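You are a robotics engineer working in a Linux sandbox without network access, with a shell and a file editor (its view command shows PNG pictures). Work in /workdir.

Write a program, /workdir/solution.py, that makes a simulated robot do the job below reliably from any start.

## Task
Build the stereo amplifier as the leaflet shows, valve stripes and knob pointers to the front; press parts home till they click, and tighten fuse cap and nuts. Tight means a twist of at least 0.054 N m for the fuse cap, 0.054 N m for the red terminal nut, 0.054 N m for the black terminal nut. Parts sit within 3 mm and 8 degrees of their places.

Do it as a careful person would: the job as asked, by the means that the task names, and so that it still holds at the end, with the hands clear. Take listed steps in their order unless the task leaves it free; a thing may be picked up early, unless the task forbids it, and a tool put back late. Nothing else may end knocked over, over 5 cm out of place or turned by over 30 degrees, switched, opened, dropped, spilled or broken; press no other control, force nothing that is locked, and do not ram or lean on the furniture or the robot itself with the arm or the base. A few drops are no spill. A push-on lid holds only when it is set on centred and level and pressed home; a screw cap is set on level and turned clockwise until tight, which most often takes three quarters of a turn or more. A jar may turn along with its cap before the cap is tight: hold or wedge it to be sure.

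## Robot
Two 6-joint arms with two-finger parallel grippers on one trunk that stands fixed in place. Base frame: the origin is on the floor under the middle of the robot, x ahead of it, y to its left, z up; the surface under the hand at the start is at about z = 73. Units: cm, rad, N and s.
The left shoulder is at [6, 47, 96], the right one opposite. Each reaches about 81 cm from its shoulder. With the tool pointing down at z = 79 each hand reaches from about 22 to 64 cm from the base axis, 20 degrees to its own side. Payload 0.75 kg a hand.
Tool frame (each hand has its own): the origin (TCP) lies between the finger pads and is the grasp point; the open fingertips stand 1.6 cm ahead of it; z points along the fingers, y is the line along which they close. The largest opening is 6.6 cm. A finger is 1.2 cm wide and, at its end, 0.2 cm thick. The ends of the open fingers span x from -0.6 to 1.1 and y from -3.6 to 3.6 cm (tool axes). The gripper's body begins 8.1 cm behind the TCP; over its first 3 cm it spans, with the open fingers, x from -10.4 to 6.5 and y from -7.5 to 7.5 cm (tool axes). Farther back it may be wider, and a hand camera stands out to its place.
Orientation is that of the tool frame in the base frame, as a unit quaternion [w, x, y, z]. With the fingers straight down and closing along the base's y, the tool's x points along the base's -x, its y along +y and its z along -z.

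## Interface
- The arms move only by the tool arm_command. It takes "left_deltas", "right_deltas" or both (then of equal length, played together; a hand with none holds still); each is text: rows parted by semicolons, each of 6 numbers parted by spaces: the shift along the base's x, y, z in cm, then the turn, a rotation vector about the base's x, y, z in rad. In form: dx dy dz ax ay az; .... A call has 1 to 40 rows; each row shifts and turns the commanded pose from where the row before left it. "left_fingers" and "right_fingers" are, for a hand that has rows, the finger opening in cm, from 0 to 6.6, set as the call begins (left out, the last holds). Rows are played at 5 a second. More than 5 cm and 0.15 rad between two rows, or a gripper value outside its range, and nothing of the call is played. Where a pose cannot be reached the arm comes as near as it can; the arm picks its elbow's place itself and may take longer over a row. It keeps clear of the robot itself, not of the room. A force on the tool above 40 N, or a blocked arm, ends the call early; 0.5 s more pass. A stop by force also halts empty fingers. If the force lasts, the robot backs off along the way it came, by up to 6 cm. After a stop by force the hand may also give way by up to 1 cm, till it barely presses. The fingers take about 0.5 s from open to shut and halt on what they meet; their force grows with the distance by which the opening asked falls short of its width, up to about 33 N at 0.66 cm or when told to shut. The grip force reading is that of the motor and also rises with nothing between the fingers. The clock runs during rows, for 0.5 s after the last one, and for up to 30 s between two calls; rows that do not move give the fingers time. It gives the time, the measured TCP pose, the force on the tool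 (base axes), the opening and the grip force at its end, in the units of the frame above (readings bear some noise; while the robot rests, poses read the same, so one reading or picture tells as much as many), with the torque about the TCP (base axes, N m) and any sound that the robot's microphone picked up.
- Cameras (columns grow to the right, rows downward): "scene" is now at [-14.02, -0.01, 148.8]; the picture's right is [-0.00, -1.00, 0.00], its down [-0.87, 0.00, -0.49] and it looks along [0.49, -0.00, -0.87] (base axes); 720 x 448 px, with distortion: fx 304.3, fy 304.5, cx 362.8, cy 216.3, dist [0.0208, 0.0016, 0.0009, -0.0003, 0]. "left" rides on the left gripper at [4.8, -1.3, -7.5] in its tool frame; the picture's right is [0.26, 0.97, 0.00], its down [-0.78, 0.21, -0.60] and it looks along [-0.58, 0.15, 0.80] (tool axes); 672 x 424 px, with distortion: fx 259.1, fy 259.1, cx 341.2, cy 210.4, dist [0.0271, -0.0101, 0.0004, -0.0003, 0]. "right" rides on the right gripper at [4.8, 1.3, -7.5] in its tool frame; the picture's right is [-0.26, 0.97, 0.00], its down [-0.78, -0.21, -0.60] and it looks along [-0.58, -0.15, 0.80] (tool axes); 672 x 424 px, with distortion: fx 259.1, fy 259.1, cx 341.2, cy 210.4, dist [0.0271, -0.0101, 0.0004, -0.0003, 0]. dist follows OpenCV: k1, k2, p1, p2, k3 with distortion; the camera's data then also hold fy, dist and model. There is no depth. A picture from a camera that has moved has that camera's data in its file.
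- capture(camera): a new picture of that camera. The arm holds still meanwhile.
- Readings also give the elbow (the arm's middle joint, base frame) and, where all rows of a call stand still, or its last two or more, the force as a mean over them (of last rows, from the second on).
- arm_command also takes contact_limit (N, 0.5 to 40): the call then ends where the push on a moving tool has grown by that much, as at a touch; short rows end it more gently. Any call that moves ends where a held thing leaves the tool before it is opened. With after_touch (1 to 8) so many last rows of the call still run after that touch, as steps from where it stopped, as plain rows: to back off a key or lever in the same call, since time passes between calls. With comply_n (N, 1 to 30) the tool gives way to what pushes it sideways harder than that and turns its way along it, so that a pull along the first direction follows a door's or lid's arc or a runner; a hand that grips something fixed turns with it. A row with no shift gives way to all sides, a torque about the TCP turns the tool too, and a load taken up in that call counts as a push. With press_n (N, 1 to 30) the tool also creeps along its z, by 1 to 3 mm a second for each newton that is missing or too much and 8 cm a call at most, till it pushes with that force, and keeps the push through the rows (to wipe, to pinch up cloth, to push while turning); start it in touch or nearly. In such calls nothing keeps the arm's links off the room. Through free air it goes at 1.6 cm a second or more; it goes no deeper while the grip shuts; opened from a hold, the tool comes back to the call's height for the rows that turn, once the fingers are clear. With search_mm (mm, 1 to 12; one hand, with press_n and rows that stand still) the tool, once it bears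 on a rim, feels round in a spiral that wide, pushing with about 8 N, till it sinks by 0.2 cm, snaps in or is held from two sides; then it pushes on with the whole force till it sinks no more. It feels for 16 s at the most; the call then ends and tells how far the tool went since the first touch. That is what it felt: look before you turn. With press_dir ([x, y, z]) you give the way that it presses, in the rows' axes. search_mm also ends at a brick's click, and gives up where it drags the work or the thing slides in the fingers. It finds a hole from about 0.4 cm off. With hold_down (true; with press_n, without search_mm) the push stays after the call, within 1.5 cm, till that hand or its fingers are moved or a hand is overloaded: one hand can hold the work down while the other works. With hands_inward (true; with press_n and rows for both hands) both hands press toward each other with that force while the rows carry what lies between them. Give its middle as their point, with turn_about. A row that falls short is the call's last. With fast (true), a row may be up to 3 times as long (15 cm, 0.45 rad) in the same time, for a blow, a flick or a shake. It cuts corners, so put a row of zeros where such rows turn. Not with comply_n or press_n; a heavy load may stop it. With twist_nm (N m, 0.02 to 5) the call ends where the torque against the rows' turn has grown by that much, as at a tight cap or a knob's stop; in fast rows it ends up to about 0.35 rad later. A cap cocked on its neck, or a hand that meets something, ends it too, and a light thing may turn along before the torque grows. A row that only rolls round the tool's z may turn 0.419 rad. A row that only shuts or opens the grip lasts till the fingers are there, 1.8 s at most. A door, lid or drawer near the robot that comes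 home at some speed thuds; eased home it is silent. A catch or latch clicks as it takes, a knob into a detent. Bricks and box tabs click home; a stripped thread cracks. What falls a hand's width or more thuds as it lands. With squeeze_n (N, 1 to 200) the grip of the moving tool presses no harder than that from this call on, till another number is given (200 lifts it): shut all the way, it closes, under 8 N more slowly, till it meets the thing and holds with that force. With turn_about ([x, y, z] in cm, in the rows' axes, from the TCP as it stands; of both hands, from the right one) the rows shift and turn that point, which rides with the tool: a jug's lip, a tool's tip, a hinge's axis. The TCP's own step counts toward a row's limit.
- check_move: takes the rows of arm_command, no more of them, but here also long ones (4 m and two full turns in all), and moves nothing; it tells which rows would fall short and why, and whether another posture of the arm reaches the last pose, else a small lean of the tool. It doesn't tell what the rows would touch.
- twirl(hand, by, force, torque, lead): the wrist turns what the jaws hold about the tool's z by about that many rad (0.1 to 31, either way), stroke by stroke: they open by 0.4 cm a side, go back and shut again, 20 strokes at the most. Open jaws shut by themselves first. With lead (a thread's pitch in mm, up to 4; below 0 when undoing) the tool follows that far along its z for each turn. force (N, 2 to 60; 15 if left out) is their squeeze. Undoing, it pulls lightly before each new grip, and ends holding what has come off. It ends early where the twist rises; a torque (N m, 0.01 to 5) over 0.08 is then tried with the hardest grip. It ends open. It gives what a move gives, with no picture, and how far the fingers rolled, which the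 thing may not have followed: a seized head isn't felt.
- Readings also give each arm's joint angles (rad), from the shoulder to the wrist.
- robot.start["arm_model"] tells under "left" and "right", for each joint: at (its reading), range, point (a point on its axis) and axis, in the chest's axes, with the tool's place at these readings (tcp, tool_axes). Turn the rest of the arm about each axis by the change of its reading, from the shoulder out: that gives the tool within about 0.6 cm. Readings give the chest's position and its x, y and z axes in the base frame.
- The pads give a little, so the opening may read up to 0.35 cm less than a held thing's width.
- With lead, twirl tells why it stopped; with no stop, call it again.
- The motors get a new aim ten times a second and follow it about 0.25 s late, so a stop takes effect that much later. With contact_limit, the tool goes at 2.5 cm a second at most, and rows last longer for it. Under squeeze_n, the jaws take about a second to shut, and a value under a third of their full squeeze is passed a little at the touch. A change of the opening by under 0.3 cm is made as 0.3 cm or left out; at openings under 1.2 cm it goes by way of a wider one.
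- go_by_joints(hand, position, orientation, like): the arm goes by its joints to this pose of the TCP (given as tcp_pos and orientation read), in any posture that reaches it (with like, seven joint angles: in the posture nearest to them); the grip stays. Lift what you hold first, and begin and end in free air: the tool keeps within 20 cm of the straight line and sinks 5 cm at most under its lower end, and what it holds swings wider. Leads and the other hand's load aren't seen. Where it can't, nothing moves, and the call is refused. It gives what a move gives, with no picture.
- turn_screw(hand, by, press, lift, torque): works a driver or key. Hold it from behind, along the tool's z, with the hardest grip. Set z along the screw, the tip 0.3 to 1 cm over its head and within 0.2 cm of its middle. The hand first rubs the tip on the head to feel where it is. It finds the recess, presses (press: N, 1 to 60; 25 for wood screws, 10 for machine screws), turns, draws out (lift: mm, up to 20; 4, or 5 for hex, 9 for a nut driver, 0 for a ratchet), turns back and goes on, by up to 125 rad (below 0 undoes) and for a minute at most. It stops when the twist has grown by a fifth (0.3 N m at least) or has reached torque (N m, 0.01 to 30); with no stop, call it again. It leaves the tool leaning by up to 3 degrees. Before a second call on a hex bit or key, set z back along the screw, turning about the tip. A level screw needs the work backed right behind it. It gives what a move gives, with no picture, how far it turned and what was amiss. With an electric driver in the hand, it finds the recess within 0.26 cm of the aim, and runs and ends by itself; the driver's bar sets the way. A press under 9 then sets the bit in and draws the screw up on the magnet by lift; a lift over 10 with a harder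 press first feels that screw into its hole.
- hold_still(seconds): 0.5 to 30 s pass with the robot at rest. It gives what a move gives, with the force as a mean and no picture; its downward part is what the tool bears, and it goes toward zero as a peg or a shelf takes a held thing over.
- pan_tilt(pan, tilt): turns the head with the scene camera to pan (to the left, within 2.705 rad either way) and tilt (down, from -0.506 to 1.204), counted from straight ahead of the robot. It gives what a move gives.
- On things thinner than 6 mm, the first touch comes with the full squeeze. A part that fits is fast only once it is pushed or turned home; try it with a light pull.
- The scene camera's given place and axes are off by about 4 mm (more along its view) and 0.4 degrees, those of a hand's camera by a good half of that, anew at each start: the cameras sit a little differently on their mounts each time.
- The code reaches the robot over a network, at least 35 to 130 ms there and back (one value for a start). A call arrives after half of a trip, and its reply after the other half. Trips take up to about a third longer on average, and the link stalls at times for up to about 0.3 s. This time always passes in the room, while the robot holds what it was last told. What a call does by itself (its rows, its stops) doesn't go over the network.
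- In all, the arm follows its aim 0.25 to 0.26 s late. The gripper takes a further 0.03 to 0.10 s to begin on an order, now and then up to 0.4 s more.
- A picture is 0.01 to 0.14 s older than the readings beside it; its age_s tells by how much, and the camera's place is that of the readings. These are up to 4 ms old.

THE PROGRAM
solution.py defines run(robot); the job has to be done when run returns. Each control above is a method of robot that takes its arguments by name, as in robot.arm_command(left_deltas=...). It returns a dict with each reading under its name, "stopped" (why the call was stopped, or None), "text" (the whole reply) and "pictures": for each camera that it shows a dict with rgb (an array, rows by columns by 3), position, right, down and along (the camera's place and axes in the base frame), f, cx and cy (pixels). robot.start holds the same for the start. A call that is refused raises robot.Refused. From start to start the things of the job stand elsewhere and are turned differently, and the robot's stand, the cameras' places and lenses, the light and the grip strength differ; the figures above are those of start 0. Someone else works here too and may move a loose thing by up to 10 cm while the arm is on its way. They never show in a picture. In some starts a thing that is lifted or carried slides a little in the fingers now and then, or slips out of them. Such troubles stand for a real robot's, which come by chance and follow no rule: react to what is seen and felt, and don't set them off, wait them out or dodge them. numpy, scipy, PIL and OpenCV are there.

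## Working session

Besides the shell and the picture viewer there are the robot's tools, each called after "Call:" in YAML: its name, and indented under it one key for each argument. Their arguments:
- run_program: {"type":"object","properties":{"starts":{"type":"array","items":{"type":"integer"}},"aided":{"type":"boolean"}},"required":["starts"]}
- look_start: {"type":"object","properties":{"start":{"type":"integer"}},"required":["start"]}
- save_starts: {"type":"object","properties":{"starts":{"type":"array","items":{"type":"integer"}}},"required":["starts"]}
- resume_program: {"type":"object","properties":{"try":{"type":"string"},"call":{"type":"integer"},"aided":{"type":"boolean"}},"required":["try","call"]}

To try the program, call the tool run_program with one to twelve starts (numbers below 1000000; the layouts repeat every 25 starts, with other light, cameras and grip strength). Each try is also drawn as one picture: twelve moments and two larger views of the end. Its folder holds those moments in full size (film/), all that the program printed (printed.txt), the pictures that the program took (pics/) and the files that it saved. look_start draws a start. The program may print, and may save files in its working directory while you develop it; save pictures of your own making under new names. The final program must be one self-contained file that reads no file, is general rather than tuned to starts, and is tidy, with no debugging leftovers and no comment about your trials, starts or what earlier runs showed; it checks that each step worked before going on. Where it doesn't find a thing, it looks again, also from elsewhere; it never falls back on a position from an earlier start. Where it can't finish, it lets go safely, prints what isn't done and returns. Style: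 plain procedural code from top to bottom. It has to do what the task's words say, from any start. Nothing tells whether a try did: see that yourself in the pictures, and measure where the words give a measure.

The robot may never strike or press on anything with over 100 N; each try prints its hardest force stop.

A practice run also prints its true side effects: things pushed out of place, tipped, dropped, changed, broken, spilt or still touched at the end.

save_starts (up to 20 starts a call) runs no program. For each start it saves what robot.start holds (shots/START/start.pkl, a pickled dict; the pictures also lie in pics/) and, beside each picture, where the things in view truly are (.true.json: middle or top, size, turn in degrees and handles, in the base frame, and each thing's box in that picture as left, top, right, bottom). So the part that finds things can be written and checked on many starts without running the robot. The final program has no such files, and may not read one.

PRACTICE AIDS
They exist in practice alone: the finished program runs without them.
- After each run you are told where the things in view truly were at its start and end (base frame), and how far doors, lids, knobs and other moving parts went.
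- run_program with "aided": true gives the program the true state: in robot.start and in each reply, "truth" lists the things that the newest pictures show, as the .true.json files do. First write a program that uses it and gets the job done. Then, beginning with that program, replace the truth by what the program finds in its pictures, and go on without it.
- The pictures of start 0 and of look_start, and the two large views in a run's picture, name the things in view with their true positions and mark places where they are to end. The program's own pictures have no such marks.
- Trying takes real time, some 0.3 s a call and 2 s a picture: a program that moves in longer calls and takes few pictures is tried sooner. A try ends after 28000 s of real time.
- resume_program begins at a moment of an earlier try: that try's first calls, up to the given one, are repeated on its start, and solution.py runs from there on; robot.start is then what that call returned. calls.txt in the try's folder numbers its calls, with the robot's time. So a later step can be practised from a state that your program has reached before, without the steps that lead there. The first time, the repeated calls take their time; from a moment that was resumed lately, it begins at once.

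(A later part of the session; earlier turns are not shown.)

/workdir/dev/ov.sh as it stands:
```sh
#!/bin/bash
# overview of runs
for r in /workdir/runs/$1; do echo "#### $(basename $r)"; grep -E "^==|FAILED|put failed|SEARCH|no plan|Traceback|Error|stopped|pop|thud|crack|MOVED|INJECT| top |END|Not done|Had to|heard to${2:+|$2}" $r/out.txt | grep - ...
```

Call:
run_program:
  starts: [46,47,71,72,96,97,32,49,67,76,87,111]
  aided: true

```text
start 46: the program ran to its end; ended at 1703 s after 889 calls; force stops 0; side effects: none; picture: runs/039_start46/film.png
truly, at the start (base frame, cm): cartridge fuse middle [65.7, -35.5, 75.6], turned -90.0 degrees; rectifier valve middle [65.7, 24.0, 79.4], turned -70.0 degrees; output valve middle [65.7, 31.5, 78.9], turned -55.0 degrees; small driver valve middle [65.7, -23.0, 77.3], turned -75.0 degrees; valve shield middle [46.0, -15.3, 75.4], turned -31.0 degrees; smoothing capacitor middle [44.3, 7.2, 75.5], turned -53.0 degrees; output transformer middle [40.7, 16.3, 76.6], turned -167.0 degrees; pointer knob middle [45.9, 34.5, 75.0], turned -165.0 degrees; small driver valve middle [65.7, -29.5, 77.3], turned -120.0 degrees; valve shield middle [61.3, -26.4, 75.4], turned -38.0 degrees; smoothing capacitor middle [43.9, 1.0, 75.5], turned -61.0 degrees; output transformer middle [42.4, -26.5, 76.6], turned 168.0 degrees; pointer knob middle [47.7, 25.5, 75.0], turned -145.0 degrees; red terminal nut middle [45.4, -19.6, 74.8], turned 68.0 degrees; black terminal nut middle [49.4, -47.5, 73.8], turned -4.0 degrees; fuse cap middle [52.0, -21.8, 75.0], turned 133.0 degrees
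truly, at the end (base frame, cm): output valve middle [65.7, 39.0, 78.9], turned -115.0 degrees; rectifier valve middle [65.7, 24.0, 79.4], turned -70.0 degrees; output valve middle [65.7, 31.5, 78.9], turned -55.0 degrees; valve shield middle [46.3, -15.3, 75.4], turned 2.0 degrees; smoothing capacitor middle [44.5, 7.0, 75.5], turned -53.0 degrees; output transformer middle [40.7, 16.3, 76.6], turned -167.0 degrees; pointer knob middle [52.4, 9.8, 80.7], turned -89.0 degrees; valve shield middle [61.4, -26.4, 75.4], turned 5.0 degrees; smoothing capacitor middle [44.0, 0.9, 75.5], turned -61.0 degrees; output transformer middle [42.4, -26.5, 76.6], turned 168.0 degrees; pointer knob middle [52.4, -9.8, 80.6], turned -87.0 degrees; red terminal nut middle [56.6, 15.0, 80.8], turned 83.0 degrees; black terminal nut middle [52.0, 15.0, 80.8], turned 67.0 degrees; fuse cap middle [52.0, 0.0, 81.6], turned -166.0 degrees; pilot lamp jewel middle [54.2, -15.0, 80.4], turned 158.0 degrees; amplifier chassis middle [59.2, 0.0, 79.8], turned -90.0 degrees

start 47: the program ran to its end; ended at 3365 s after 1980 calls; force stops 0; side effects: none; picture: runs/039_start47/film.png
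truly, at the start (base frame, cm): cartridge fuse middle [65.7, -35.5, 75.6], turned -90.0 degrees; output valve middle [65.7, 39.0, 78.9], turned -115.0 degrees; rectifier valve middle [65.7, 24.0, 79.4], turned -70.0 degrees; output valve middle [65.7, 31.5, 78.9], turned -55.0 degrees; small driver valve middle [65.7, -23.0, 77.3], turned -75.0 degrees; valve shield middle [56.8, -20.9, 75.4], turned -100.0 degrees; smoothing capacitor middle [57.9, 32.1, 75.5], turned 70.0 degrees; output transformer middle [43.1, 14.5, 76.6], turned -9.0 degrees; pointer knob middle [47.7, 33.5, 75.0], turned -50.0 degrees; small driver valve middle [65.7, -29.5, 77.3], turned -120.0 degrees; valve shield middle [52.2, -36.2, 75.4], turned -11.0 degrees; smoothing capacitor middle [45.9, 4.6, 75.5], turned -73.0 degrees; output transformer middle [41.9, -26.5, 76.6], turned 162.0 degrees; pointer knob middle [47.7, 25.5, 75.0], turned -145.0 degrees; red terminal nut middle [52.3, -29.5, 74.8], turned -13.0 degrees; black terminal nut middle [49.1, -40.6, 74.8], turned -127.0 degrees
truly, at the end (base frame, cm): output valve middle [58.4, 10.5, 84.0], turned -90.0 degrees; rectifier valve middle [58.4, 0.0, 84.5], turned -92.0 degrees; output valve middle [58.4, -10.5, 84.0], turned -90.0 degrees; valve shield middle [55.8, 5.3, 82.4], turned -150.0 degrees; smoothing capacitor middle [65.4, 7.0, 82.1], turned 169.0 degrees; output transformer middle [65.4, 13.3, 82.5], turned 90.0 degrees; pointer knob middle [52.4, 9.8, 80.6], turned -90.0 degrees; valve shield middle [55.8, -5.3, 82.4], turned -143.0 degrees; smoothing capacitor middle [65.4, -7.0, 82.1], turned -166.0 degrees; output transformer middle [65.4, -13.3, 82.5], turned -90.0 degrees; pointer knob middle [52.4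, -9.8, 80.6], turned -90.0 degrees; red terminal nut middle [56.6, 15.0, 80.8], turned -11.0 degrees; black terminal nut middle [52.0, 15.0, 80.8], turned -173.0 degrees; fuse cap middle [52.0, 0.0, 81.6], turned -75.0 degrees; pilot lamp jewel middle [54.2, -15.0, 80.4], turned 41.0 degrees

start 71: the program ran to its end; ended at 3651 s after 2140 calls; force stops 0; side effects: none; picture: runs/039_start71/film.png
truly, at the start (base frame, cm): cartridge fuse middle [65.7, -35.5, 75.6], turned -90.0 degrees; output valve middle [65.7, 39.0, 78.9], turned -115.0 degrees; rectifier valve middle [65.7, 24.0, 79.4], turned -70.0 degrees; output valve middle [65.7, 31.5, 78.9], turned -55.0 degrees; small driver valve middle [65.7, -23.0, 77.3], turned -75.0 degrees; valve shield middle [46.0, -15.3, 75.4], turned -31.0 degrees; smoothing capacitor middle [44.3, 7.2, 75.5], turned -53.0 degrees; output transformer middle [40.7, 16.3, 76.6], turned -167.0 degrees; pointer knob middle [45.9, 34.5, 75.0], turned -165.0 degrees; small driver valve middle [65.7, -29.5, 77.3], turned -120.0 degrees; valve shield middle [61.3, -26.4, 75.4], turned -38.0 degrees; smoothing capacitor middle [43.9, 1.0, 75.5], turned -61.0 degrees; output transformer middle [42.4, -26.5, 76.6], turned 168.0 degrees; pointer knob middle [47.7, 25.5, 75.0], turned -145.0 degrees; red terminal nut middle [45.4, -19.6, 74.8], turned 68.0 degrees; black terminal nut middle [49.4, -47.5, 73.8], turned -4.0 degrees
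truly, at the end (base frame, cm): output valve middle [58.4, 10.5, 84.0], turned -90.0 degrees; rectifier valve middle [58.4, 0.0, 84.5], turned -91.0 degrees; output valve middle [58.4, -10.5, 84.0], turned -90.0 degrees; valve shield middle [55.8, 5.3, 82.4], turned -145.0 degrees; smoothing capacitor middle [65.4, 7.0, 82.1], turned -170.0 degrees; output transformer middle [65.4, 13.3, 82.5], turned 90.0 degrees; pointer knob middle [52.4, 9.8, 80.6], turned -89.0 degrees; valve shield middle [55.8, -5.3, 82.4], turned -29.0 degrees; smoothing capacitor middle [65.4, -7.0, 82.1], turned 174.0 degrees; output transformer middle [65.4, -13.3, 82.5], turned -90.0 degrees; pointer knob middle [52.4, -9.8, 80.6], turned -89.0 degrees; red terminal nut middle [56.6, 15.0, 80.8], turned 84.0 degrees; black terminal nut middle [52.0, 15.0, 80.8], turned 85.0 degrees; fuse cap middle [52.0, 0.0, 81.6], turned 160.0 degrees; pilot lamp jewel middle [54.2, -15.0, 80.4], turned 150.0 degrees

start 72: the program ran to its end; ended at 3613 s after 2112 calls; force stops 0; side effects: none; picture: runs/039_start72/film.png
truly, at the start (base frame, cm): cartridge fuse middle [65.7, -35.5, 75.6], turned -90.0 degrees; output valve middle [65.7, 39.0, 78.9], turned -115.0 degrees; rectifier valve middle [65.7, 24.0, 79.4], turned -70.0 degrees; output valve middle [65.7, 31.5, 78.9], turned -55.0 degrees; small driver valve middle [65.7, -23.0, 77.3], turned -75.0 degrees; valve shield middle [56.8, -20.9, 75.4], turned -100.0 degrees; smoothing capacitor middle [57.9, 32.1, 75.5], turned 70.0 degrees; output transformer middle [43.1, 14.5, 76.6], turned -9.0 degrees; pointer knob middle [47.7, 33.5, 75.0], turned -50.0 degrees; small driver valve middle [65.7, -29.5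, 77.3], turned -120.0 degrees; valve shield middle [52.2, -36.2, 75.4], turned -11.0 degrees; smoothing capacitor middle [45.9, 4.6, 75.5], turned -73.0 degrees; output transformer middle [41.9, -26.5, 76.6], turned 162.0 degrees; pointer knob middle [47.7, 25.5, 75.0], turned -145.0 degrees; red terminal nut middle [52.3, -29.5, 74.8], turned -13.0 degrees; black terminal nut middle [49.1, -40.6, 74.8], turned -127.0 degrees
truly, at the end (base frame, cm): output valve middle [58.3, 10.5, 84.0], turned -90.0 degrees; rectifier valve middle [58.3, 0.0, 84.5], turned -91.0 degrees; output valve middle [58.3, -10.5, 84.0], turned -91.0 degrees; valve shield middle [55.7, 5.3, 82.4], turned -104.0 degrees; smoothing capacitor middle [65.3, 7.0, 82.1], turned 177.0 degrees; output transformer middle [65.4, 13.3, 82.5], turned 90.0 degrees; pointer knob middle [52.4, 9.8, 80.6], turned -90.0 degrees; valve shield middle [55.7, -5.3, 82.4], turned 59.0 degrees; smoothing capacitor middle [65.3, -7.0, 82.1], turned -168.0 degrees; output transformer middle [65.3, -13.3, 82.5], turned -90.0 degrees; pointer knob middle [52.4, -9.8, 80.6], turned -90.0 degrees; red terminal nut middle [56.6, 15.0, 80.8], turned -11.0 degrees; black terminal nut middle [52.0, 15.0, 80.8], turned -172.0 degrees; fuse cap middle [51.9, 0.0, 81.6], turned -99.0 degrees; pilot lamp jewel middle [54.1, -15.0, 80.4], turned 90.0 degrees

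start 96: the program ran to its end; ended at 3459 s after 2088 calls; force stops 0; side effects: none; picture: runs/039_start96/film.png
truly, at the start (base frame, cm): cartridge fuse middle [65.7, -35.5, 75.6], turned -90.0 degrees; output valve middle [65.7, 39.0, 78.9], turned -115.0 degrees; rectifier valve middle [65.7, 24.0, 79.4], turned -70.0 degrees; output valve middle [65.7, 31.5, 78.9], turned -55.0 degrees; small driver valve middle [65.7, -23.0, 77.3], turned -75.0 degrees; valve shield middle [46.0, -15.3, 75.4], turned -31.0 degrees; smoothing capacitor middle [44.3, 7.2, 75.5], turned -53.0 degrees; output transformer middle [40.7, 16.3, 76.6], turned -167.0 degrees; pointer knob middle [45.9, 34.5, 75.0], turned -165.0 degrees; small driver valve middle [65.7, -29.5, 77.3], turned -120.0 degrees; valve shield middle [61.3, -26.4, 75.4], turned -38.0 degrees; smoothing capacitor middle [43.9, 1.0, 75.5], turned -61.0 degrees; output transformer middle [42.4, -26.5, 76.6], turned 168.0 degrees; pointer knob middle [47.7, 25.5, 75.0], turned -145.0 degrees; red terminal nut middle [45.4, -19.6, 74.8], turned 68.0 degrees; black terminal nut middle [49.4, -47.5, 73.8], turned -4.0 degrees
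truly, at the end (base frame, cm): output valve middle [58.4, 10.5, 84.0], turned -90.0 degrees; rectifier valve middle [58.4, 0.0, 84.5], turned -91.0 degrees; output valve middle [58.4, -10.5, 84.0], turned -91.0 degrees; valve shield middle [55.8, 5.3, 82.4], turned -122.0 degrees; smoothing capacitor middle [65.4, 7.0, 82.1], turned -169.0 degrees; output transformer middle [65.4, 13.3, 82.5], turned 90.0 degrees; pointer knob middle [52.4, 9.8, 80.6], turned -89.0 degrees; valve shield middle [55.8, -5.3, 82.4], turned -147.0 degrees; smoothing capacitor middle [65.4, -7.0, 82.1], turned 174.0 degrees; output transformer middle [65.4, -13.3, 82.5], turned -90.0 degrees; pointer knob middle [52.4, -9.8, 80.6], turned -90.0 degrees; red terminal nut middle [56.6, 15.0, 80.8], turned 25.0 degrees; black terminal nut middle [52.0, 15.0, 80.8], turned 83.0 degrees; fuse cap middle [52.0, 0.0, 81.6], turned -162.0 degrees; pilot lamp jewel middle [54.2, -15.0, 80.4], turned 153.0 degrees

start 97: the program ran to its end; ended at 3520 s after 2052 calls; force stops 0; side effects: none; picture: runs/039_start97/film.png
truly, at the start (base frame, cm): cartridge fuse middle [65.7, -35.5, 75.6], turned -90.0 degrees; output valve middle [65.7, 39.0, 78.9], turned -115.0 degrees; rectifier valve middle [65.7, 24.0, 79.4], turned -70.0 degrees; output valve middle [65.7, 31.5, 78.9], turned -55.0 degrees; small driver valve middle [65.7, -23.0, 77.3], turned -75.0 degrees; valve shield middle [56.8, -20.9, 75.4], turned -100.0 degrees; smoothing capacitor middle [57.9, 32.1, 75.5], turned 70.0 degrees; output transformer middle [43.1, 14.5, 76.6], turned -9.0 degrees; pointer knob middle [47.7, 33.5, 75.0], turned -50.0 degrees; small driver valve middle [65.7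, -29.5, 77.3], turned -120.0 degrees; valve shield middle [52.2, -36.2, 75.4], turned -11.0 degrees; smoothing capacitor middle [45.9, 4.6, 75.5], turned -73.0 degrees; output transformer middle [41.9, -26.5, 76.6], turned 162.0 degrees; pointer knob middle [47.7, 25.5, 75.0], turned -145.0 degrees; red terminal nut middle [52.3, -29.5, 74.8], turned -13.0 degrees; black terminal nut middle [49.1, -40.6, 74.8], turned -127.0 degrees
truly, at the end (base frame, cm): output valve middle [58.4, 10.5, 84.0], turned -90.0 degrees; rectifier valve middle [58.4, 0.0, 84.5], turned -91.0 degrees; output valve middle [58.4, -10.5, 84.0], turned -90.0 degrees; valve shield middle [55.8, 5.3, 82.4], turned -150.0 degrees; smoothing capacitor middle [65.4, 7.0, 82.1], turned 178.0 degrees; output transformer middle [65.4, 13.3, 82.5], turned 90.0 degrees; pointer knob middle [52.4, 9.8, 80.6], turned -89.0 degrees; valve shield middle [55.8, -5.3, 82.4], turned -146.0 degrees; smoothing capacitor middle [65.4, -7.0, 82.1], turned -167.0 degrees; output transformer middle [65.4, -13.3, 82.5], turned -90.0 degrees; pointer knob middle [52.4, -9.8, 80.6], turned -88.0 degrees; red terminal nut middle [56.6, 15.0, 80.8], turned -66.0 degrees; black terminal nut middle [52.0, 15.0, 80.8], turned 173.0 degrees; fuse cap middle [52.0, 0.0, 81.6], turned -74.0 degrees; pilot lamp jewel middle [54.2, -15.0, 80.4], turned 44.0 degrees

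start 32: the program ran to its end; ended at 2990 s after 1637 calls; force stops 0; side effects: none; picture: runs/039_start32/film.png
truly, at the start (base frame, cm): cartridge fuse middle [60.7, -35.5, 75.6], turned -90.0 degrees; output valve middle [60.7, 39.0, 78.9], turned -115.0 degrees; rectifier valve middle [60.7, 24.0, 79.4], turned -70.0 degrees; output valve middle [60.7, 31.5, 78.9], turned -55.0 degrees; small driver valve middle [60.7, -23.0, 77.3], turned -75.0 degrees; valve shield middle [53.0, -22.4, 75.4], turned 83.0 degrees; smoothing capacitor middle [53.9, 30.9, 75.5], turned 50.0 degrees; output transformer middle [52.1, 42.8, 76.7], turned 90.0 degrees; pointer knob middle [42.7, 33.5, 75.0], turned -50.0 degrees; small driver valve middle [60.7, -29.5, 77.3], turned -120.0 degrees; valve shield middle [54.8, -30.5, 75.4], turned 41.0 degrees; smoothing capacitor middle [52.0, 24.2, 75.5], turned -7.0 degrees; output transformer middle [40.4, -41.8, 76.6], turned -98.0 degrees; pointer knob middle [42.7, 25.5, 75.0], turned -145.0 degrees; red terminal nut middle [47.1, -28.2, 74.8], turned -69.0 degrees; black terminal nut middle [48.3, -47.3, 73.8], turned -64.0 degrees
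truly, at the end (base frame, cm): output valve middle [53.4, 10.5, 84.0], turned -90.0 degrees; rectifier valve middle [53.4, 0.0, 84.5], turned -92.0 degrees; output valve middle [53.4, -10.5, 84.0], turned -91.0 degrees; valve shield middle [50.8, 5.3, 82.4], turned 179.0 degrees; smoothing capacitor middle [60.4, 7.1, 82.1], turned -169.0 degrees; output transformer middle [60.4, 13.4, 82.5], turned 90.0 degrees; pointer knob middle [47.4, 9.8, 80.6], turned -88.0 degrees; valve shield middle [50.8, -5.3, 82.4], turned 172.0 degrees; smoothing capacitor middle [60.4, -6.9, 82.1], turned 165.0 degrees; output transformer middle [60.4, -13.2, 82.5], turned -91.0 degrees; pointer knob middle [47.4, -9.8, 80.6], turned -89.0 degrees; red terminal nut middle [51.6, 15.0, 80.8], turned 65.0 degrees; black terminal nut middle [47.0, 15.0, 80.8], turned -78.0 degrees; fuse cap middle [47.0, 0.0, 81.6], turned -93.0 degrees; pilot lamp jewel middle [49.2, -14.9, 80.4], turned -170.0 degrees

start 49: the program ran to its end; ended at 3043 s after 1744 calls; force stops 0; side effects: none; picture: runs/039_start49/film.png
truly, at the start (base frame, cm): cartridge fuse middle [60.7, -35.5, 75.6], turned -90.0 degrees; output valve middle [60.7, 39.0, 78.9], turned -115.0 degrees; rectifier valve middle [60.7, 24.0, 79.4], turned -70.0 degrees; output valve middle [60.7, 31.5, 78.9], turned -55.0 degrees; small driver valve middle [60.7, -23.0, 77.3], turned -75.0 degrees; valve shield middle [43.8, -20.9, 75.4], turned 89.0 degrees; smoothing capacitor middle [39.0, 11.9, 75.5], turned -32.0 degrees; output transformer middle [53.2, 45.6, 76.3], turned 90.0 degrees; pointer knob middle [42.7, 33.5, 75.0], turned -50.0 degrees; small driver valve middle [60.7, -29.5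, 77.3], turned -120.0 degrees; valve shield middle [39.5, -29.0, 75.4], turned -148.0 degrees; smoothing capacitor middle [50.0, 26.0, 75.5], turned -77.0 degrees; output transformer middle [67.8, -35.9, 76.6], turned 16.0 degrees; pointer knob middle [42.7, 25.5, 75.0], turned -145.0 degrees; red terminal nut middle [47.1, -25.4, 74.8], turned 88.0 degrees; black terminal nut middle [37.0, -37.1, 74.8], turned -58.0 degrees
truly, at the end (base frame, cm): output valve middle [53.3, 10.5, 84.0], turned -90.0 degrees; rectifier valve middle [53.3, 0.0, 84.5], turned -92.0 degrees; output valve middle [53.3, -10.5, 84.0], turned -89.0 degrees; valve shield middle [50.7, 5.3, 82.4], turned -97.0 degrees; smoothing capacitor middle [60.3, -7.0, 82.1], turned 179.0 degrees; output transformer middle [60.3, 13.3, 82.5], turned 90.0 degrees; pointer knob middle [47.3, 9.8, 80.6], turned -90.0 degrees; valve shield middle [50.7, -5.3, 82.4], turned -172.0 degrees; smoothing capacitor middle [60.3, 7.0, 82.1], turned -172.0 degrees; output transformer middle [60.3, -13.3, 82.5], turned -90.0 degrees; pointer knob middle [47.3, -9.8, 80.6], turned -89.0 degrees; red terminal nut middle [51.5, 15.0, 80.8], turned 78.0 degrees; black terminal nut middle [46.9, 15.0, 80.8], turned -100.0 degrees; fuse cap middle [46.9, 0.0, 81.6], turned -167.0 degrees; pilot lamp jewel middle [49.1, -15.0, 80.4], turned 151.0 degrees

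start 67: the program ran to its end; ended at 3265 s after 1889 calls; force stops 0; side effects: none; picture: runs/039_start67/film.png
truly, at the start (base frame, cm): cartridge fuse middle [60.7, -35.5, 75.6], turned -90.0 degrees; output valve middle [60.7, 39.0, 78.9], turned -115.0 degrees; rectifier valve middle [60.7, 24.0, 79.4], turned -70.0 degrees; output valve middle [60.7, 31.5, 78.9], turned -55.0 degrees; small driver valve middle [60.7, -23.0, 77.3], turned -75.0 degrees; valve shield middle [42.0, -23.8, 75.4], turned -16.0 degrees; smoothing capacitor middle [40.3, 5.4, 75.5], turned -79.0 degrees; output transformer middle [43.6, 41.4, 76.6], turned 27.0 degrees; pointer knob middle [42.7, 33.5, 75.0], turned -50.0 degrees; small driver valve middle [60.7, -29.5, 77.3], turned -120.0 degrees; valve shield middle [55.3, -30.6, 75.4], turned -147.0 degrees; smoothing capacitor middle [40.5, 19.4, 75.5], turned -53.0 degrees; output transformer middle [33.2, -24.6, 76.3], turned 180.0 degrees; pointer knob middle [42.7, 25.5, 75.0], turned -145.0 degrees; red terminal nut middle [53.6, -22.0, 74.8], turned 72.0 degrees; black terminal nut middle [41.8, -45.1, 73.8], turned -103.0 degrees
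truly, at the end (base frame, cm): output valve middle [53.4, 10.5, 84.0], turned -90.0 degrees; rectifier valve middle [53.4, 0.0, 84.5], turned -91.0 degrees; output valve middle [53.3, -10.5, 84.0], turned -90.0 degrees; valve shield middle [50.8, 5.3, 82.4], turned -150.0 degrees; smoothing capacitor middle [60.3, -7.0, 82.1], turned 174.0 degrees; output transformer middle [60.4, 13.3, 82.5], turned 90.0 degrees; pointer knob middle [47.4, 9.8, 80.6], turned -90.0 degrees; valve shield middle [50.7, -5.3, 82.4], turned -146.0 degrees; smoothing capacitor middle [60.4, 7.0, 82.1], turned -169.0 degrees; output transformer middle [60.3, -13.3, 82.5], turned -89.0 degrees; pointer knob middle [47.4, -9.8, 80.6], turned -90.0 degrees; red terminal nut middle [51.6, 15.0, 80.8], turned 116.0 degrees; black terminal nut middle [47.0, 15.0, 80.8], turned -151.0 degrees; fuse cap middle [47.0, 0.0, 81.6], turned -163.0 degrees; pilot lamp jewel middle [49.1, -15.0, 80.4], turned -91.0 degrees

start 76: the program ran to its end; ended at 4713 s after 2358 calls; force stops 0; side effects: none; picture: runs/039_start76/film.png
truly, at the start (base frame, cm): cartridge fuse middle [60.7, -35.5, 75.6], turned -90.0 degrees; output valve middle [60.7, 39.0, 78.9], turned -115.0 degrees; rectifier valve middle [60.7, 24.0, 79.4], turned -70.0 degrees; output valve middle [60.7, 31.5, 78.9], turned -55.0 degrees; small driver valve middle [60.7, -23.0, 77.3], turned -75.0 degrees; valve shield middle [55.8, -20.6, 75.4], turned 36.0 degrees; smoothing capacitor middle [48.6, 31.2, 75.5], turned 59.0 degrees; output transformer middle [48.1, 45.2, 76.4], turned 90.0 degrees; pointer knob middle [42.7, 33.5, 75.0], turned -50.0 degrees; small driver valve middle [60.7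, -29.5, 77.3], turned -120.0 degrees; valve shield middle [39.8, -17.7, 75.4], turned -9.0 degrees; smoothing capacitor middle [39.2, 17.3, 75.5], turned 66.0 degrees; output transformer middle [56.4, -44.6, 76.5], turned -90.0 degrees; pointer knob middle [42.7, 25.5, 75.0], turned -145.0 degrees; red terminal nut middle [44.8, -27.8, 74.8], turned -135.0 degrees; black terminal nut middle [39.2, -45.8, 73.8], turned -110.0 degrees
truly, at the end (base frame, cm): output valve middle [53.3, 10.6, 84.0], turned -89.0 degrees; rectifier valve middle [53.3, 0.1, 84.5], turned -91.0 degrees; output valve middle [53.4, -10.4, 84.0], turned -90.0 degrees; valve shield middle [50.8, -5.2, 82.4], turned 177.0 degrees; smoothing capacitor middle [60.4, -6.9, 82.1], turned 135.0 degrees; output transformer middle [60.3, 13.4, 82.5], turned 91.0 degrees; pointer knob middle [47.4, 9.9, 80.6], turned -90.0 degrees; valve shield middle [50.7, 5.4, 82.4], turned -134.0 degrees; output transformer middle [60.4, -13.2, 82.5], turned -90.0 degrees; pointer knob middle [47.4, -9.7, 80.6], turned -90.0 degrees; red terminal nut middle [51.5, 15.1, 80.8], turned 169.0 degrees; black terminal nut middle [46.9, 15.1, 80.8], turned -170.0 degrees; fuse cap middle [46.9, 0.1, 81.6], turned -164.0 degrees; pilot lamp jewel middle [49.2, -14.9, 80.4], turned -152.0 degrees

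start 87: the program ran to its end; ended at 3219 s after 1878 calls; force stops 0; side effects: none; picture: runs/039_start87/film.png
truly, at the start (base frame, cm): cartridge fuse middle [60.7, -35.5, 75.6], turned -90.0 degrees; output valve middle [60.7, 39.0, 78.9], turned -115.0 degrees; rectifier valve middle [60.7, 24.0, 79.4], turned -70.0 degrees; output valve middle [60.7, 31.5, 78.9], turned -55.0 degrees; small driver valve middle [60.7, -23.0, 77.3], turned -75.0 degrees; valve shield middle [39.3, -4.3, 75.4], turned -94.0 degrees; smoothing capacitor middle [44.0, 20.1, 75.5], turned 16.0 degrees; output transformer middle [40.8, 41.4, 76.6], turned 38.0 degrees; pointer knob middle [42.7, 33.5, 75.0], turned -50.0 degrees; small driver valve middle [60.7, -29.5, 77.3], turned -120.0 degrees; valve shield middle [56.3, -33.4, 75.4], turned 22.0 degrees; smoothing capacitor middle [51.7, 22.5, 76.9], turned -90.0 degrees; output transformer middle [58.9, -47.7, 76.0], turned -101.0 degrees; pointer knob middle [42.7, 25.5, 75.0], turned -145.0 degrees; red terminal nut middle [39.8, -29.9, 74.8], turned 159.0 degrees; black terminal nut middle [35.7, -42.2, 74.8], turned 112.0 degrees
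truly, at the end (base frame, cm): output valve middle [53.3, 10.6, 84.0], turned -90.0 degrees; rectifier valve middle [53.3, 0.1, 84.5], turned -91.0 degrees; output valve middle [53.3, -10.4, 84.0], turned -88.0 degrees; valve shield middle [50.7, -5.2, 82.4], turned -166.0 degrees; smoothing capacitor middle [60.3, -6.9, 82.1], turned -126.0 degrees; output transformer middle [60.3, 13.4, 82.5], turned 91.0 degrees; pointer knob middle [47.3, 9.9, 80.6], turned -90.0 degrees; valve shield middle [50.7, 5.4, 82.4], turned 150.0 degrees; smoothing capacitor middle [60.3, 7.1, 82.1], turned -180.0 degrees; output transformer middle [60.3, -13.2, 82.5], turned -90.0 degrees; pointer knob middle [47.3, -9.7, 80.6], turned -91.0 degrees; red terminal nut middle [51.5, 15.1, 80.8], turned 79.0 degrees; black terminal nut middle [46.9, 15.1, 80.8], turned -157.0 degrees; fuse cap middle [46.9, 0.1, 81.6], turned 169.0 degrees; pilot lamp jewel middle [49.1, -14.9, 80.4], turned -80.0 degrees

start 111: the program ran to its end; ended at 2927 s after 1662 calls; force stops 0; side effects: none; picture: runs/039_start111/film.png
truly, at the start (base frame, cm): cartridge fuse middle [60.7, -35.5, 75.6], turned -90.0 degrees; output valve middle [60.7, 39.0, 78.9], turned -115.0 degrees; rectifier valve middle [60.7, 24.0, 79.4], turned -70.0 degrees; output valve middle [60.7, 31.5, 78.9], turned -55.0 degrees; small driver valve middle [60.7, -23.0, 77.3], turned -75.0 degrees; valve shield middle [42.3, -8.2, 75.4], turned 0.0 degrees; smoothing capacitor middle [39.4, 12.0, 75.5], turned -35.0 degrees; output transformer middle [33.6, 36.7, 76.4], turned 180.0 degrees; pointer knob middle [42.7, 33.5, 75.0], turned -50.0 degrees; small driver valve middle [60.7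, -29.5, 77.3], turned -120.0 degrees; valve shield middle [39.8, -20.4, 75.4], turned -3.0 degrees; smoothing capacitor middle [40.3, 18.8, 75.5], turned -121.0 degrees; output transformer middle [49.5, -46.3, 76.2], turned -90.0 degrees; pointer knob middle [42.7, 25.5, 75.0], turned -145.0 degrees; red terminal nut middle [49.8, -31.9, 74.8], turned 86.0 degrees; black terminal nut middle [40.1, -47.3, 73.8], turned 99.0 degrees
truly, at the end (base frame, cm): output valve middle [53.4, 10.5, 84.0], turned -89.0 degrees; rectifier valve middle [53.4, 0.0, 84.5], turned -90.0 degrees; output valve middle [53.4, -10.5, 84.0], turned -90.0 degrees; valve shield middle [50.8, 5.3, 82.4], turned -123.0 degrees; smoothing capacitor middle [60.4, -7.0, 82.1], turned 174.0 degrees; output transformer middle [60.4, 13.3, 82.5], turned 90.0 degrees; pointer knob middle [47.4, 9.8, 80.6], turned -88.0 degrees; valve shield middle [50.8, -5.3, 82.4], turned -150.0 degrees; smoothing capacitor middle [60.4, 7.0, 82.1], turned -44.0 degrees; output transformer middle [60.4, -13.3, 82.5], turned -91.0 degrees; pointer knob middle [47.4, -9.8, 80.6], turned -91.0 degrees; red terminal nut middle [51.6, 15.0, 80.8], turned 116.0 degrees; black terminal nut middle [47.0, 15.0, 80.8], turned -21.0 degrees; fuse cap middle [47.0, 0.0, 81.6], turned -165.0 degrees; pilot lamp jewel middle [49.2, -15.0, 80.4], turned -26.0 degrees
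```

```bash
cd /workdir; dev/ov.sh '039_*' | cut -c1-900
```

```text
#### 039_start111
85 SEARCH 26  [22.  56.1] missing [] 
cartridgefuse@85 
fusecap@141 [224] MOVED fuse cap [47.0, 0.0, 81.9] 0 -> [47.0, 0.0, 81.6] 0 
pilotlamp@266 362 top right 0.00 
redterminal@381 [493] MOVED red terminal nut [51.6, 15.0, 81.3] 0 -> [51.6, 15.0, 81.0] 0 [500] MOVED output transformer [33.6, 36.7, 76.4] 95 -> [33.4, 36.8, 76.4] 94 
blackterminal@545 [655] MOVED black terminal nut [47.0, 15.0, 81.3] 0 -> [47.0, 15.0, 81.0] 0 
pointerknob@700 pointerknob@765 
outputtransformer@827 [871] MOVED red terminal nut [51.6, 15.0, 81.0] 0 -> [51.6, 15.1, 80.8] 0 
outputtransformer@888 smoothingcapacitor@956 smoothingcapacitor@1018 
smalldriver@1108 1216 top left -25.00 [1231] MOVED small driver valve [50.7, 5.2, 82.4] 5 -> [50.7, 5.4, 82.3] 3 
smalldriver@1242 valveshield@1300 valveshield@1381 outputvalve@1454 rectifiervalve@1522 
outputvalve@1594 END 1662 t 2926.7 cpu 136 

#### 039_start32
96 SEARCH 30  [22.  56.1] missing [] 
cartridgefuse@96 [117] MOVED valve shield [53.0, -22.4, 75.4] 90 -> [53.3, -22.0, 75.4] 90 [117] MOVED smoothing capacitor [53.9, 30.9, 75.5] 90 -> [54.1, 31.1, 75.5] 90 
fusecap@159 [249] MOVED fuse cap [47.0, 0.0, 81.9] 0 -> [47.0, 0.0, 81.6] 0 
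pilotlamp@285 
redterminal@346 [457] MOVED red terminal nut [51.6, 15.0, 81.3] 0 -> [51.6, 15.0, 81.0] 0 
blackterminal@506 [581] MOVED valve shield [54.8, -30.5, 75.4] 90 -> [55.0, -30.4, 75.4] 90 [582] MOVED black terminal nut [47.0, 15.0, 81.3] 0 -> [47.0, 15.0, 81.0] 0 
pointerknob@631 [647] MOVED pointer knob [42.7, 25.5, 75.0] 0 -> [42.9, 25.5, 75.1] 0 
pointerknob@693 outputtransformer@755 outputtransformer@818 
smoothingcapacitor@949 [962] MOVED smoothing capacitor [52.0, 24.2, 75.5] 90 -> [52.3, 24.2, 75.5] 90 
smoothingcapacitor@1058 
smalldriver@1127 1188 top left -15.00 [1201] MOVED small driver valve [50.7, 5.2, 82.4] 4 -> [50.7, 5.4, 82.3] 2 
smalldriver@1210 valveshield@1270 valveshield@1347 outputvalve@1420 rectifiervalve@1483 
outputvalve@1567 END 1637 t 2989.5 cpu 132 

#### 039_start46
92 SEARCH 29  [22.  56.1] missing [] 
cartridgefuse@92 [105] MOVED valve shield [46.0, -15.3, 75.4] 90 -> [46.4, -15.3, 75.4] 90 [105] MOVED smoothing capacitor [44.3, 7.2, 75.5] 90 -> [44.5, 7.0, 75.5] 90 
fusecap@148 [249] MOVED fuse cap [52.0, 0.0, 81.9] 0 -> [52.0, 0.0, 81.6] 0 
pilotlamp@292 
redterminal@345 [489] MOVED red terminal nut [56.6, 15.0, 81.3] 0 -> [56.6, 15.0, 81.0] 0 
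blackterminal@548 [675] MOVED black terminal nut [52.0, 15.0, 81.3] 0 -> [52.0, 15.0, 81.0] 0 [692] MOVED red terminal nut [56.6, 15.0, 81.0] 0 -> [56.7, 15.0, 80.8] 0 [698] MOVED black terminal nut [52.0, 15.0, 81.0] 0 -> [52.1, 15.0, 80.8] 0 
pointerknob@725 800 top right -15.00 
pointerknob@823 889 SEARCH 0  14 missing ['pointer knob'] 889 SEARCH 0  [30.  64.1] missing ['pointer knob', 'output transformer', 'output transformer', 'smoothing capacitor', 'smoothing c 889 SEARCH 0  [38.  72.1] missing ['pointer knob', 'output transformer', 'output transformer', 'smoothing capacitor', 'smoothing c 889 SEARCH 0  [46.  80.1] missing ['pointer knob', 'output transformer', 'output transformer', 'smoothing capacitor', 'smoothing c STEP FAILED 
outputtransformer@889 889 SEARCH 0  [30.  64.1] missing ['pointer knob', 'output transformer', 'output transformer', 'smoothing capacitor', 'smoothing c 889 SEARCH 0  [38.  72.1] missing ['pointer knob', 'output transformer', 'output transformer', 'smoothing capacitor', 'smoothing c 889 SEARCH 0  [46.  80.1] missing ['pointer knob', 'output transformer', 'output transformer', 'smoothing capacitor', 'smoothing c STEP FAILED 
outputtransformer@889 889 SEARCH 0  [30.  64.1] missing ['pointer knob', 'output transformer', 'output transformer', 'smoothing capacitor', 'smoothing c 889 SEARCH 0  [38.  72.1] missing ['pointer knob', 'output transformer', 'output transformer', 'smoothing capacitor', 'smoothing c 889 SEARCH 0  [46.  80.1] missing ['pointer knob', 'output transformer', 'output transformer', 'smoothing capacitor', 'smoothing c STEP FAILED 
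smoothingcapacitor@889 889 SEARCH 0  [30.  64.1] missing ['pointer knob', 'output transformer', 'output transformer', 'smoothing capacitor', 'smoothing c 889 SEARCH 0  [38.  72.1] missing ['pointer knob', 'output transformer', 'output transformer', 'smoothing capacitor', 'smoothing c 889 SEARCH 0  [46.  80.1] missing ['pointer knob', 'output transformer', 'output transformer', 'smoothing capacitor', 'smoothing c STEP FAILED 
smoothingcapacitor@889 889 SEARCH 0  [30.  64.1] missing ['pointer knob', 'output transformer', 'output transformer', 'smoothing capacitor', 'smoothing c 889 SEARCH 0  [38.  72.1] missing ['pointer knob', 'output transformer', 'output transformer', 'smoothing capacitor', 'smoothing c 889 SEARCH 0  [46.  80.1] missing ['pointer knob', 'output transformer', 'output transformer', 'smoothing capacitor', 'smoothing c STEP FAILED 
smalldriver@889 889 SEARCH 0  [30.  64.1] missing ['pointer knob', 'output transformer', 'output transformer', 'smoothing capacitor', 'smoothing c 889 SEARCH 0  [38.  72.1] missing ['pointer knob', 'output transformer', 'output transformer', 'smoothing capacitor', 'smoothing c 889 SEARCH 0  [46.  80.1] missing ['pointer knob', 'output transformer', 'output transformer', 'smoothing capacitor', 'smoothing c STEP FAILED 
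smalldriver@889 889 SEARCH 0  [30.  64.1] missing ['pointer knob', 'output transformer', 'output transformer', 'smoothing capacitor', 'smoothing c 889 SEARCH 0  [38.  72.1] missing ['pointer knob', 'output transformer', 'output transformer', 'smoothing capacitor', 'smoothing c 889 SEARCH 0  [46.  80.1] missing ['pointer knob', 'output transformer', 'output transformer', 'smoothing capacitor', 'smoothing c STEP FAILED 
valveshield@889 889 SEARCH 0  [30.  64.1] missing ['pointer knob', 'output transformer', 'output transformer', 'smoothing capacitor', 'smoothing c 889 SEARCH 0  [38.  72.1] missing ['pointer knob', 'output transformer', 'output transformer', 'smoothing capacitor', 'smoothing c 889 SEARCH 0  [46.  80.1] missing ['pointer knob', 'output transformer', 'output transformer', 'smoothing capacitor', 'smoothing c STEP FAILED 
valveshield@889 889 SEARCH 0  [30.  64.1] missing ['pointer knob', 'output transformer', 'output transformer', 'smoothing capacitor', 'smoothing c 889 SEARCH 0  [38.  72.1] missing ['pointer knob', 'output transformer', 'output transformer', 'smoothing capacitor', 'smoothing c 889 SEARCH 0  [46.  80.1] missing ['pointer knob', 'output transformer', 'output transformer', 'smoothing capacitor', 'smoothing c STEP FAILED 
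outputvalve@889 889 SEARCH 0  [30.  64.1] missing ['pointer knob', 'output transformer', 'output transformer', 'smoothing capacitor', 'smoothing c 889 SEARCH 0  [38.  72.1] missing ['pointer knob', 'output transformer', 'output transformer', 'smoothing capacitor', 'smoothing c 889 SEARCH 0  [46.  80.1] missing ['pointer knob', 'output transformer', 'output transformer', 'smoothing capacitor', 'smoothing c STEP FAILED 
rectifiervalve@889 889 SEARCH 0  [30.  64.1] missing ['pointer knob', 'output transformer', 'output transformer', 'smoothing capacitor', 'smoothing c 889 SEARCH 0  [38.  72.1] missing ['pointer knob', 'output transformer', 'output transformer', 'smoothing capacitor', 'smoothing c 889 SEARCH 0  [46.  80.1] missing ['pointer knob', 'output transformer', 'output transformer', 'smoothing capacitor', 'smoothing c STEP FAILED 
outputvalve@889 889 SEARCH 0  [30.  64.1] missing ['pointer knob', 'output transformer', 'output transformer', 'smoothing capacitor', 'smoothing c 889 SEARCH 0  [38.  72.1] missing ['pointer knob', 'output transformer', 'output transformer', 'smoothing capacitor', 'smoothing c 889 SEARCH 0  [46.  80.1] missing ['pointer knob', 'output transformer', 'output transformer', 'smoothing capacitor', 'smoothing c STEP FAILED END 889 t 1702.8 cpu 1523 

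#### 039_start47
91 SEARCH 28  [22.  56.1] missing [] 
cartridgefuse@91 
fusecap@161 [299] MOVED fuse cap [52.0, 0.0, 81.9] 0 -> [52.0, 0.0, 81.6] 0 
pilotlamp@331 386 top right -15.00 
redterminal@405 [534] MOVED red terminal nut [56.6, 15.0, 81.3] 0 -> [56.7, 15.0, 81.1] 0 [584] MOVED red terminal nut [56.7, 15.0, 81.1] 0 -> [56.7, 15.0, 80.8] 0 
blackterminal@611 [625] MOVED black terminal nut [49.1, -40.6, 74.8] 0 -> [49.0, -40.5, 74.8] 4 [710] MOVED black terminal nut [52.1, 15.0, 81.3] 0 -> [52.0, 15.0, 81.1] 0 [752] MOVED black terminal nut [52.0, 15.0, 81.1] 0 -> [52.0, 15.0, 80.8] 0 
pointerknob@778 pointerknob@842 outputtransformer@904 outputtransformer@1034 
smoothingcapacitor@1171 [1199] MOVED smoothing capacitor [45.9, 4.6, 75.5] 90 -> [45.8, 4.8, 75.5] 90 [1240] ['stopped in row 6 (left hand): the held thing left the tool 
smoothingcapacitor@1309 smalldriver@1405 smalldriver@1500 valveshield@1559 valveshield@1634 outputvalve@1715 rectifiervalve@1839 
outputvalve@1918 END 1980 t 3365.0 cpu 153 

#### 039_start49
91 SEARCH 27  [22.  56.1] missing [] 
cartridgefuse@91 
fusecap@150 [265] MOVED fuse cap [47.0, 0.0, 81.9] 0 -> [47.0, 0.0, 81.6] 0 
pilotlamp@299 
redterminal@356 [488] MOVED red terminal nut [51.6, 15.0, 81.3] 0 -> [51.6, 15.0, 81.0] 0 [502] MOVED output transformer [53.2, 45.6, 76.3] 88 -> [53.1, 45.8, 76.2] 89 [514] MOVED red terminal nut [51.6, 15.0, 81.0] 0 -> [51.5, 15.0, 80.8] 0 
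blackterminal@544 [652] MOVED black terminal nut [47.0, 15.0, 81.3] 0 -> [46.9, 15.0, 81.1] 0 [683] MOVED black terminal nut [46.9, 15.0, 81.1] 0 -> [46.9, 15.0, 80.8] 0 
pointerknob@711 pointerknob@768 outputtransformer@830 outputtransformer@902 smoothingcapacitor@990 smoothingcapacitor@1061 smalldriver@1167 
smalldriver@1269 [1286] MOVED small driver valve [60.6, -29.5, 77.3] 0 -> [60.7, -29.7, 77.3] 2 1345 top right -25.00 
valveshield@1373 
valveshield@1465 [1480] MOVED valve shield [39.4, -29.0, 75.4] 90 -> [39.5, -28.8, 75.5] 90 
outputvalve@1537 rectifiervalve@1609 
outputvalve@1674 END 1744 t 3042.6 cpu 141 

#### 039_start67
87 SEARCH 27  [22.  56.1] missing [] 
cartridgefuse@87 
fusecap@143 [227] MOVED fuse cap [47.0, 0.0, 81.9] 0 -> [47.0, 0.0, 81.6] 0 
pilotlamp@259 
redterminal@317 341 SEARCH 8  14 missing [] [464] MOVED red terminal nut [51.6, 15.0, 81.3] 0 -> [51.6, 15.0, 81.0] 0 
blackterminal@519 [607] MOVED black terminal nut [47.0, 15.0, 81.3] 0 -> [47.0, 15.0, 81.0] 0 [620] MOVED output transformer [33.2, -24.6, 76.3] 94 -> [32.9, -24.6, 76.3] 94 
pointerknob@660 732 top right -15.00 
pointerknob@752 
outputtransformer@817 [863] MOVED red terminal nut [51.6, 15.0, 81.0] 0 -> [51.6, 15.1, 80.8] 0 [865] MOVED black terminal nut [47.0, 15.0, 81.0] 0 -> [47.0, 15.1, 80.8] 0 
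outputtransformer@883 
smoothingcapacitor@947 [1027] ['heard: pop'] 
smoothingcapacitor@1034 
smalldriver@1091 1414 top left -25.00 [1425] MOVED small driver valve [50.6, 5.1, 82.4] 6 -> [50.7, 5.4, 82.3] 3 
smalldriver@1436 valveshield@1527 valveshield@1604 outputvalve@1681 rectifiervalve@1752 
outputvalve@1825 END 1889 t 3265.0 cpu 176 

#### 039_start71
96 SEARCH 29  [22.  56.1] missing [] 
cartridgefuse@96 [101] MOVED valve shield [46.0, -15.3, 75.4] 90 -> [46.4, -15.3, 75.4] 90 [101] MOVED smoothing capacitor [44.3, 7.2, 75.5] 90 -> [44.5, 7.0, 75.5] 90 
fusecap@154 [156] MOVED valve shield [61.3, -26.4, 75.4] 90 -> [61.8, -26.4, 75.4] 90 174 SEARCH 6  14 missing [] 181 no plan [309] MOVED fuse cap [52.0, 0.0, 81.9] 0 -> [52.0, 0.0, 81.6] 0 
pilotlamp@360 426 top right -15.00 
redterminal@450 [578] MOVED red terminal nut [56.6, 15.0, 81.3] 0 -> [56.6, 15.0, 81.0] 0 
blackterminal@643 [775] MOVED black terminal nut [52.0, 15.0, 81.3] 0 -> [52.0, 15.0, 81.0] 0 
pointerknob@821 pointerknob@901 outputtransformer@959 outputtransformer@1086 smoothingcapacitor@1209 smoothingcapacitor@1270 
smalldriver@1372 1578 put failed 
smalldriver@1671 valveshield@1730 valveshield@1800 outputvalve@1874 rectifiervalve@1991 
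outputvalve@2076 END 2140 t 3650.5 cpu 171 

#### 039_start72
94 SEARCH 29  [22.  56.1] missing [] 
cartridgefuse@94 
fusecap@152 [169] MOVED valve shield [56.8, -20.9, 75.4] 90 -> [56.9, -20.4, 75.4] 90 [270] MOVED fuse cap [52.0, 0.0, 81.9] 0 -> [52.0, 0.0, 81.6] 0 
pilotlamp@334 395 top right -15.00 [425] ['heard: pop'] 
redterminal@461 [593] MOVED red terminal nut [56.6, 15.0, 81.3] 0 -> [56.6, 15.0, 81.0] 0 [625] MOVED red terminal nut [56.6, 15.0, 81.0] 0 -> [56.7, 15.0, 80.8] 0 
blackterminal@654 [771] MOVED black terminal nut [52.1, 15.0, 81.3] 0 -> [52.1, 15.0, 81.0] 0 [797] MOVED black terminal nut [52.1, 15.0, 81.0] 0 -> [52.0, 15.0, 80.8] 0 
pointerknob@826 896 top right -15.00 
pointerknob@916 outputtransformer@977 outputtransformer@1108 
smoothingcapacitor@1235 [1255] MOVED smoothing capacitor [45.9, 4.6, 75.5] 90 -> [45.8, 4.8, 75.5] 90 
smoothingcapacitor@1340 smalldriver@1437 smalldriver@1505 
valveshield@1577 [1672] MOVED small driver valve [55.8, 5.3, 82.3] 2 -> [55.7, 5.1, 82.4] 6 [1689] MOVED small driver valve [55.7, 5.1, 82.4] 6 -> [55.7, 5.3, 82.4] 2 
valveshield@1701 [1736] ['stopped in row 5 (right hand): the held thing left the tool 1762 SEARCH 5  14 missing [] 
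outputvalve@1834 rectifiervalve@1973 
outputvalve@2044 END 2112 t 3612.7 cpu 162 

#### 039_start76
89 SEARCH 26  [22.  56.1] missing ['pilot lamp jewel'] 180 SEARCH 43  [30.  64.1] missing [] 
cartridgefuse@180 
fusecap@253 [365] MOVED fuse cap [47.0, 0.0, 81.9] 0 -> [47.0, 0.0, 81.6] 0 
pilotlamp@406 
redterminal@474 [595] MOVED red terminal nut [51.6, 15.0, 81.3] 0 -> [51.6, 15.0, 81.0] 0 [601] MOVED output transformer [48.1, 45.2, 76.4] 101 -> [48.0, 45.4, 76.4] 101 [620] MOVED red terminal nut [51.6, 15.0, 81.0] 0 -> [51.6, 15.1, 80.8] 0 
blackterminal@646 [731] MOVED black terminal nut [46.9, 15.0, 81.3] 0 -> [46.9, 15.0, 81.0] 0 [759] MOVED black terminal nut [46.9, 15.0, 81.0] 0 -> [46.9, 15.1, 80.8] 0 [766] MOVED output transformer [56.4, -44.6, 76.5] 100 -> [56.3, -44.8, 76.5] 99 
pointerknob@789 843 put failed 
pointerknob@930 [986] MOVED output transformer [48.0, 45.4, 76.4] 101 -> [48.0, 45.6, 76.3] 101 1004 top left -15.00 
outputtransformer@1027 outputtransformer@1092 
smoothingcapacitor@1198 [1253] ['stopped in row 6 (right hand): the held thing left the tool [1254] ['heard: thud'] 1277 SEARCH 5  14 missing ['smoothing capacitor'] [1297] ['stopped in row 5 (left hand): the held thing left the tool [1322] MOVED smoothing capacitor [47.9, 31.6, 75.5] 90 -> [47.8, 31.3, 75.5] 90 
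smoothingcapacitor@1421 1520 SEARCH 45  [30.  64.1] missing ['smoothing capacitor'] 1643 SEARCH 56  [38.  72.1] missing ['smoothing capacitor'] 1774 SEARCH 60  [46.  80.1] missing ['smoothing capacitor'] STEP FAILED 
smalldriver@1774 [1799] MOVED small driver valve [60.7, -23.0, 77.3] 0 -> [60.5, -22.9, 77.3] 2 1879 top left -25.00 [1891] MOVED small driver valve [50.6, 5.2, 82.7] 4 -> [50.7, 5.4, 82.6] 2 [1892] MOVED small driver valve [50.7, 5.4, 82.6] 2 -> [50.7, 5.5, 82.4] 4 
smalldriver@1905 valveshield@2014 
valveshield@2086 [2120] MOVED small driver valve [50.7, -5.3, 82.3] 2 -> [50.8, -5.1, 82.3] 3 
outputvalve@2156 rectifiervalve@2225 
outputvalve@2292 END 2358 t 4712.8 cpu 244 

#### 039_start87
91 SEARCH 29  [22.  56.1] missing [] 
cartridgefuse@91 [105] MOVED valve shield [39.3, -4.3, 75.4] 90 -> [39.3, -4.7, 75.4] 90 [105] MOVED smoothing capacitor [44.0, 20.1, 75.5] 90 -> [44.3, 20.2, 75.5] 90 
fusecap@145 [242] MOVED fuse cap [47.0, 0.0, 81.9] 0 -> [47.0, 0.0, 81.6] 0 
pilotlamp@279 
redterminal@331 [462] MOVED red terminal nut [51.6, 15.0, 81.3] 0 -> [51.6, 15.0, 81.0] 0 
blackterminal@520 [561] MOVED red terminal nut [51.6, 15.0, 81.0] 0 -> [51.5, 15.0, 80.8] 0 [611] MOVED black terminal nut [46.9, 15.0, 81.3] 0 -> [46.9, 15.0, 81.0] 0 [632] MOVED black terminal nut [46.9, 15.0, 81.0] 0 -> [46.9, 15.1, 80.8] 0 
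pointerknob@660 728 top right -15.00 [768] ['heard: pop'] 
pointerknob@810 outputtransformer@880 outputtransformer@944 
smoothingcapacitor@1055 1186 top right -35.00 
smoothingcapacitor@1214 
smalldriver@1278 1369 top left -25.00 [1381] MOVED small driver valve [50.6, 5.2, 82.4] 5 -> [50.6, 5.4, 82.3] 3 
smalldriver@1392 
valveshield@1458 [1542] MOVED small driver valve [50.6, 5.5, 82.3] 3 -> [50.7, 5.3, 82.3] 1 [1572] MOVED small driver valve [50.7, 5.3, 82.3] 1 -> [50.9, 5.4, 82.4] 4 
valveshield@1587 outputvalve@1659 rectifiervalve@1741 
outputvalve@1813 END 1878 t 3219.4 cpu 151 

#### 039_start96
92 SEARCH 27  [22.  56.1] missing [] 
cartridgefuse@92 [97] MOVED valve shield [46.0, -15.3, 75.4] 90 -> [46.4, -15.3, 75.4] 90 [97] MOVED smoothing capacitor [44.3, 7.2, 75.5] 90 -> [44.5, 7.0, 75.5] 90 
fusecap@152 [242] MOVED fuse cap [52.0, 0.0, 81.9] 0 -> [52.0, 0.0, 81.6] 0 
pilotlamp@285 
redterminal@340 [481] MOVED red terminal nut [56.6, 15.0, 81.3] 0 -> [56.6, 15.0, 81.0] 0 
blackterminal@538 [660] MOVED black terminal nut [52.0, 15.0, 81.3] 0 -> [52.0, 15.0, 81.0] 0 
pointerknob@709 777 top right -15.00 872 top right -15.00 [885] MOVED pointer knob [52.4, -9.8, 80.7] 0 -> [52.4, -9.8, 80.7] 4 [889] MOVED pointer knob [52.4, -9.8, 80.7] 4 -> [52.4, -9.8, 80.7] 0 
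pointerknob@962 [977] MOVED pointer knob [45.9, 34.5, 75.0] 0 -> [46.1, 34.4, 75.1] 0 [1010] MOVED red terminal nut [56.6, 15.0, 81.0] 0 -> [56.5, 15.0, 80.8] 0 [1010] MOVED black terminal nut [52.0, 15.0, 81.0] 0 -> [51.9, 15.0, 80.8] 0 1031 top left -15.00 
outputtransformer@1050 outputtransformer@1192 smoothingcapacitor@1352 smoothingcapacitor@1417 
smalldriver@1515 1589 top left -25.00 [1598] MOVED small driver valve [55.8, 5.0, 82.7] 7 -> [55.8, 5.2, 82.6] 2 [1599] MOVED small driver valve [55.8, 5.2, 82.6] 2 -> [55.7, 5.5, 82.3] 4 
smalldriver@1608 
valveshield@1667 [1705] MOVED small driver valve [55.7, 5.4, 82.3] 3 -> [55.7, 5.2, 82.4] 2 
valveshield@1749 [1764] MOVED valve shield [61.4, -26.4, 75.4] 90 -> [61.6, -26.4, 75.5] 89 
outputvalve@1823 rectifiervalve@1957 
outputvalve@2026 END 2088 t 3459.3 cpu 150 

#### 039_start97
89 SEARCH 27  [22.  56.1] missing [] 
cartridgefuse@89 
fusecap@146 [170] MOVED valve shield [56.8, -20.9, 75.4] 90 -> [57.0, -21.0, 75.4] 90 [299] MOVED fuse cap [52.0, 0.0, 81.9] 0 -> [52.0, 0.0, 81.6] 0 
pilotlamp@328 388 top right -15.00 
redterminal@406 [532] MOVED red terminal nut [56.7, 15.0, 81.3] 0 -> [56.6, 15.0, 81.1] 0 [571] MOVED red terminal nut [56.6, 15.0, 81.1] 0 -> [56.7, 15.0, 80.9] 0 
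blackterminal@638 [765] MOVED black terminal nut [52.1, 15.0, 81.3] 0 -> [52.0, 15.0, 81.1] 0 [801] MOVED black terminal nut [52.0, 15.0, 81.1] 0 -> [52.0, 15.0, 80.8] 0 
pointerknob@830 898 top right -15.00 
pointerknob@918 outputtransformer@978 outputtransformer@1121 smoothingcapacitor@1251 smoothingcapacitor@1362 smalldriver@1460 smalldriver@1539 valveshield@1636 valveshield@1717 
outputvalve@1798 [1822] MOVED small driver valve [55.7, -5.4, 82.4] 4 -> [55.8, -5.3, 82.4] 0 
rectifiervalve@1916 
outputvalve@1988 END 2052 t 3519.7 cpu 150 
```

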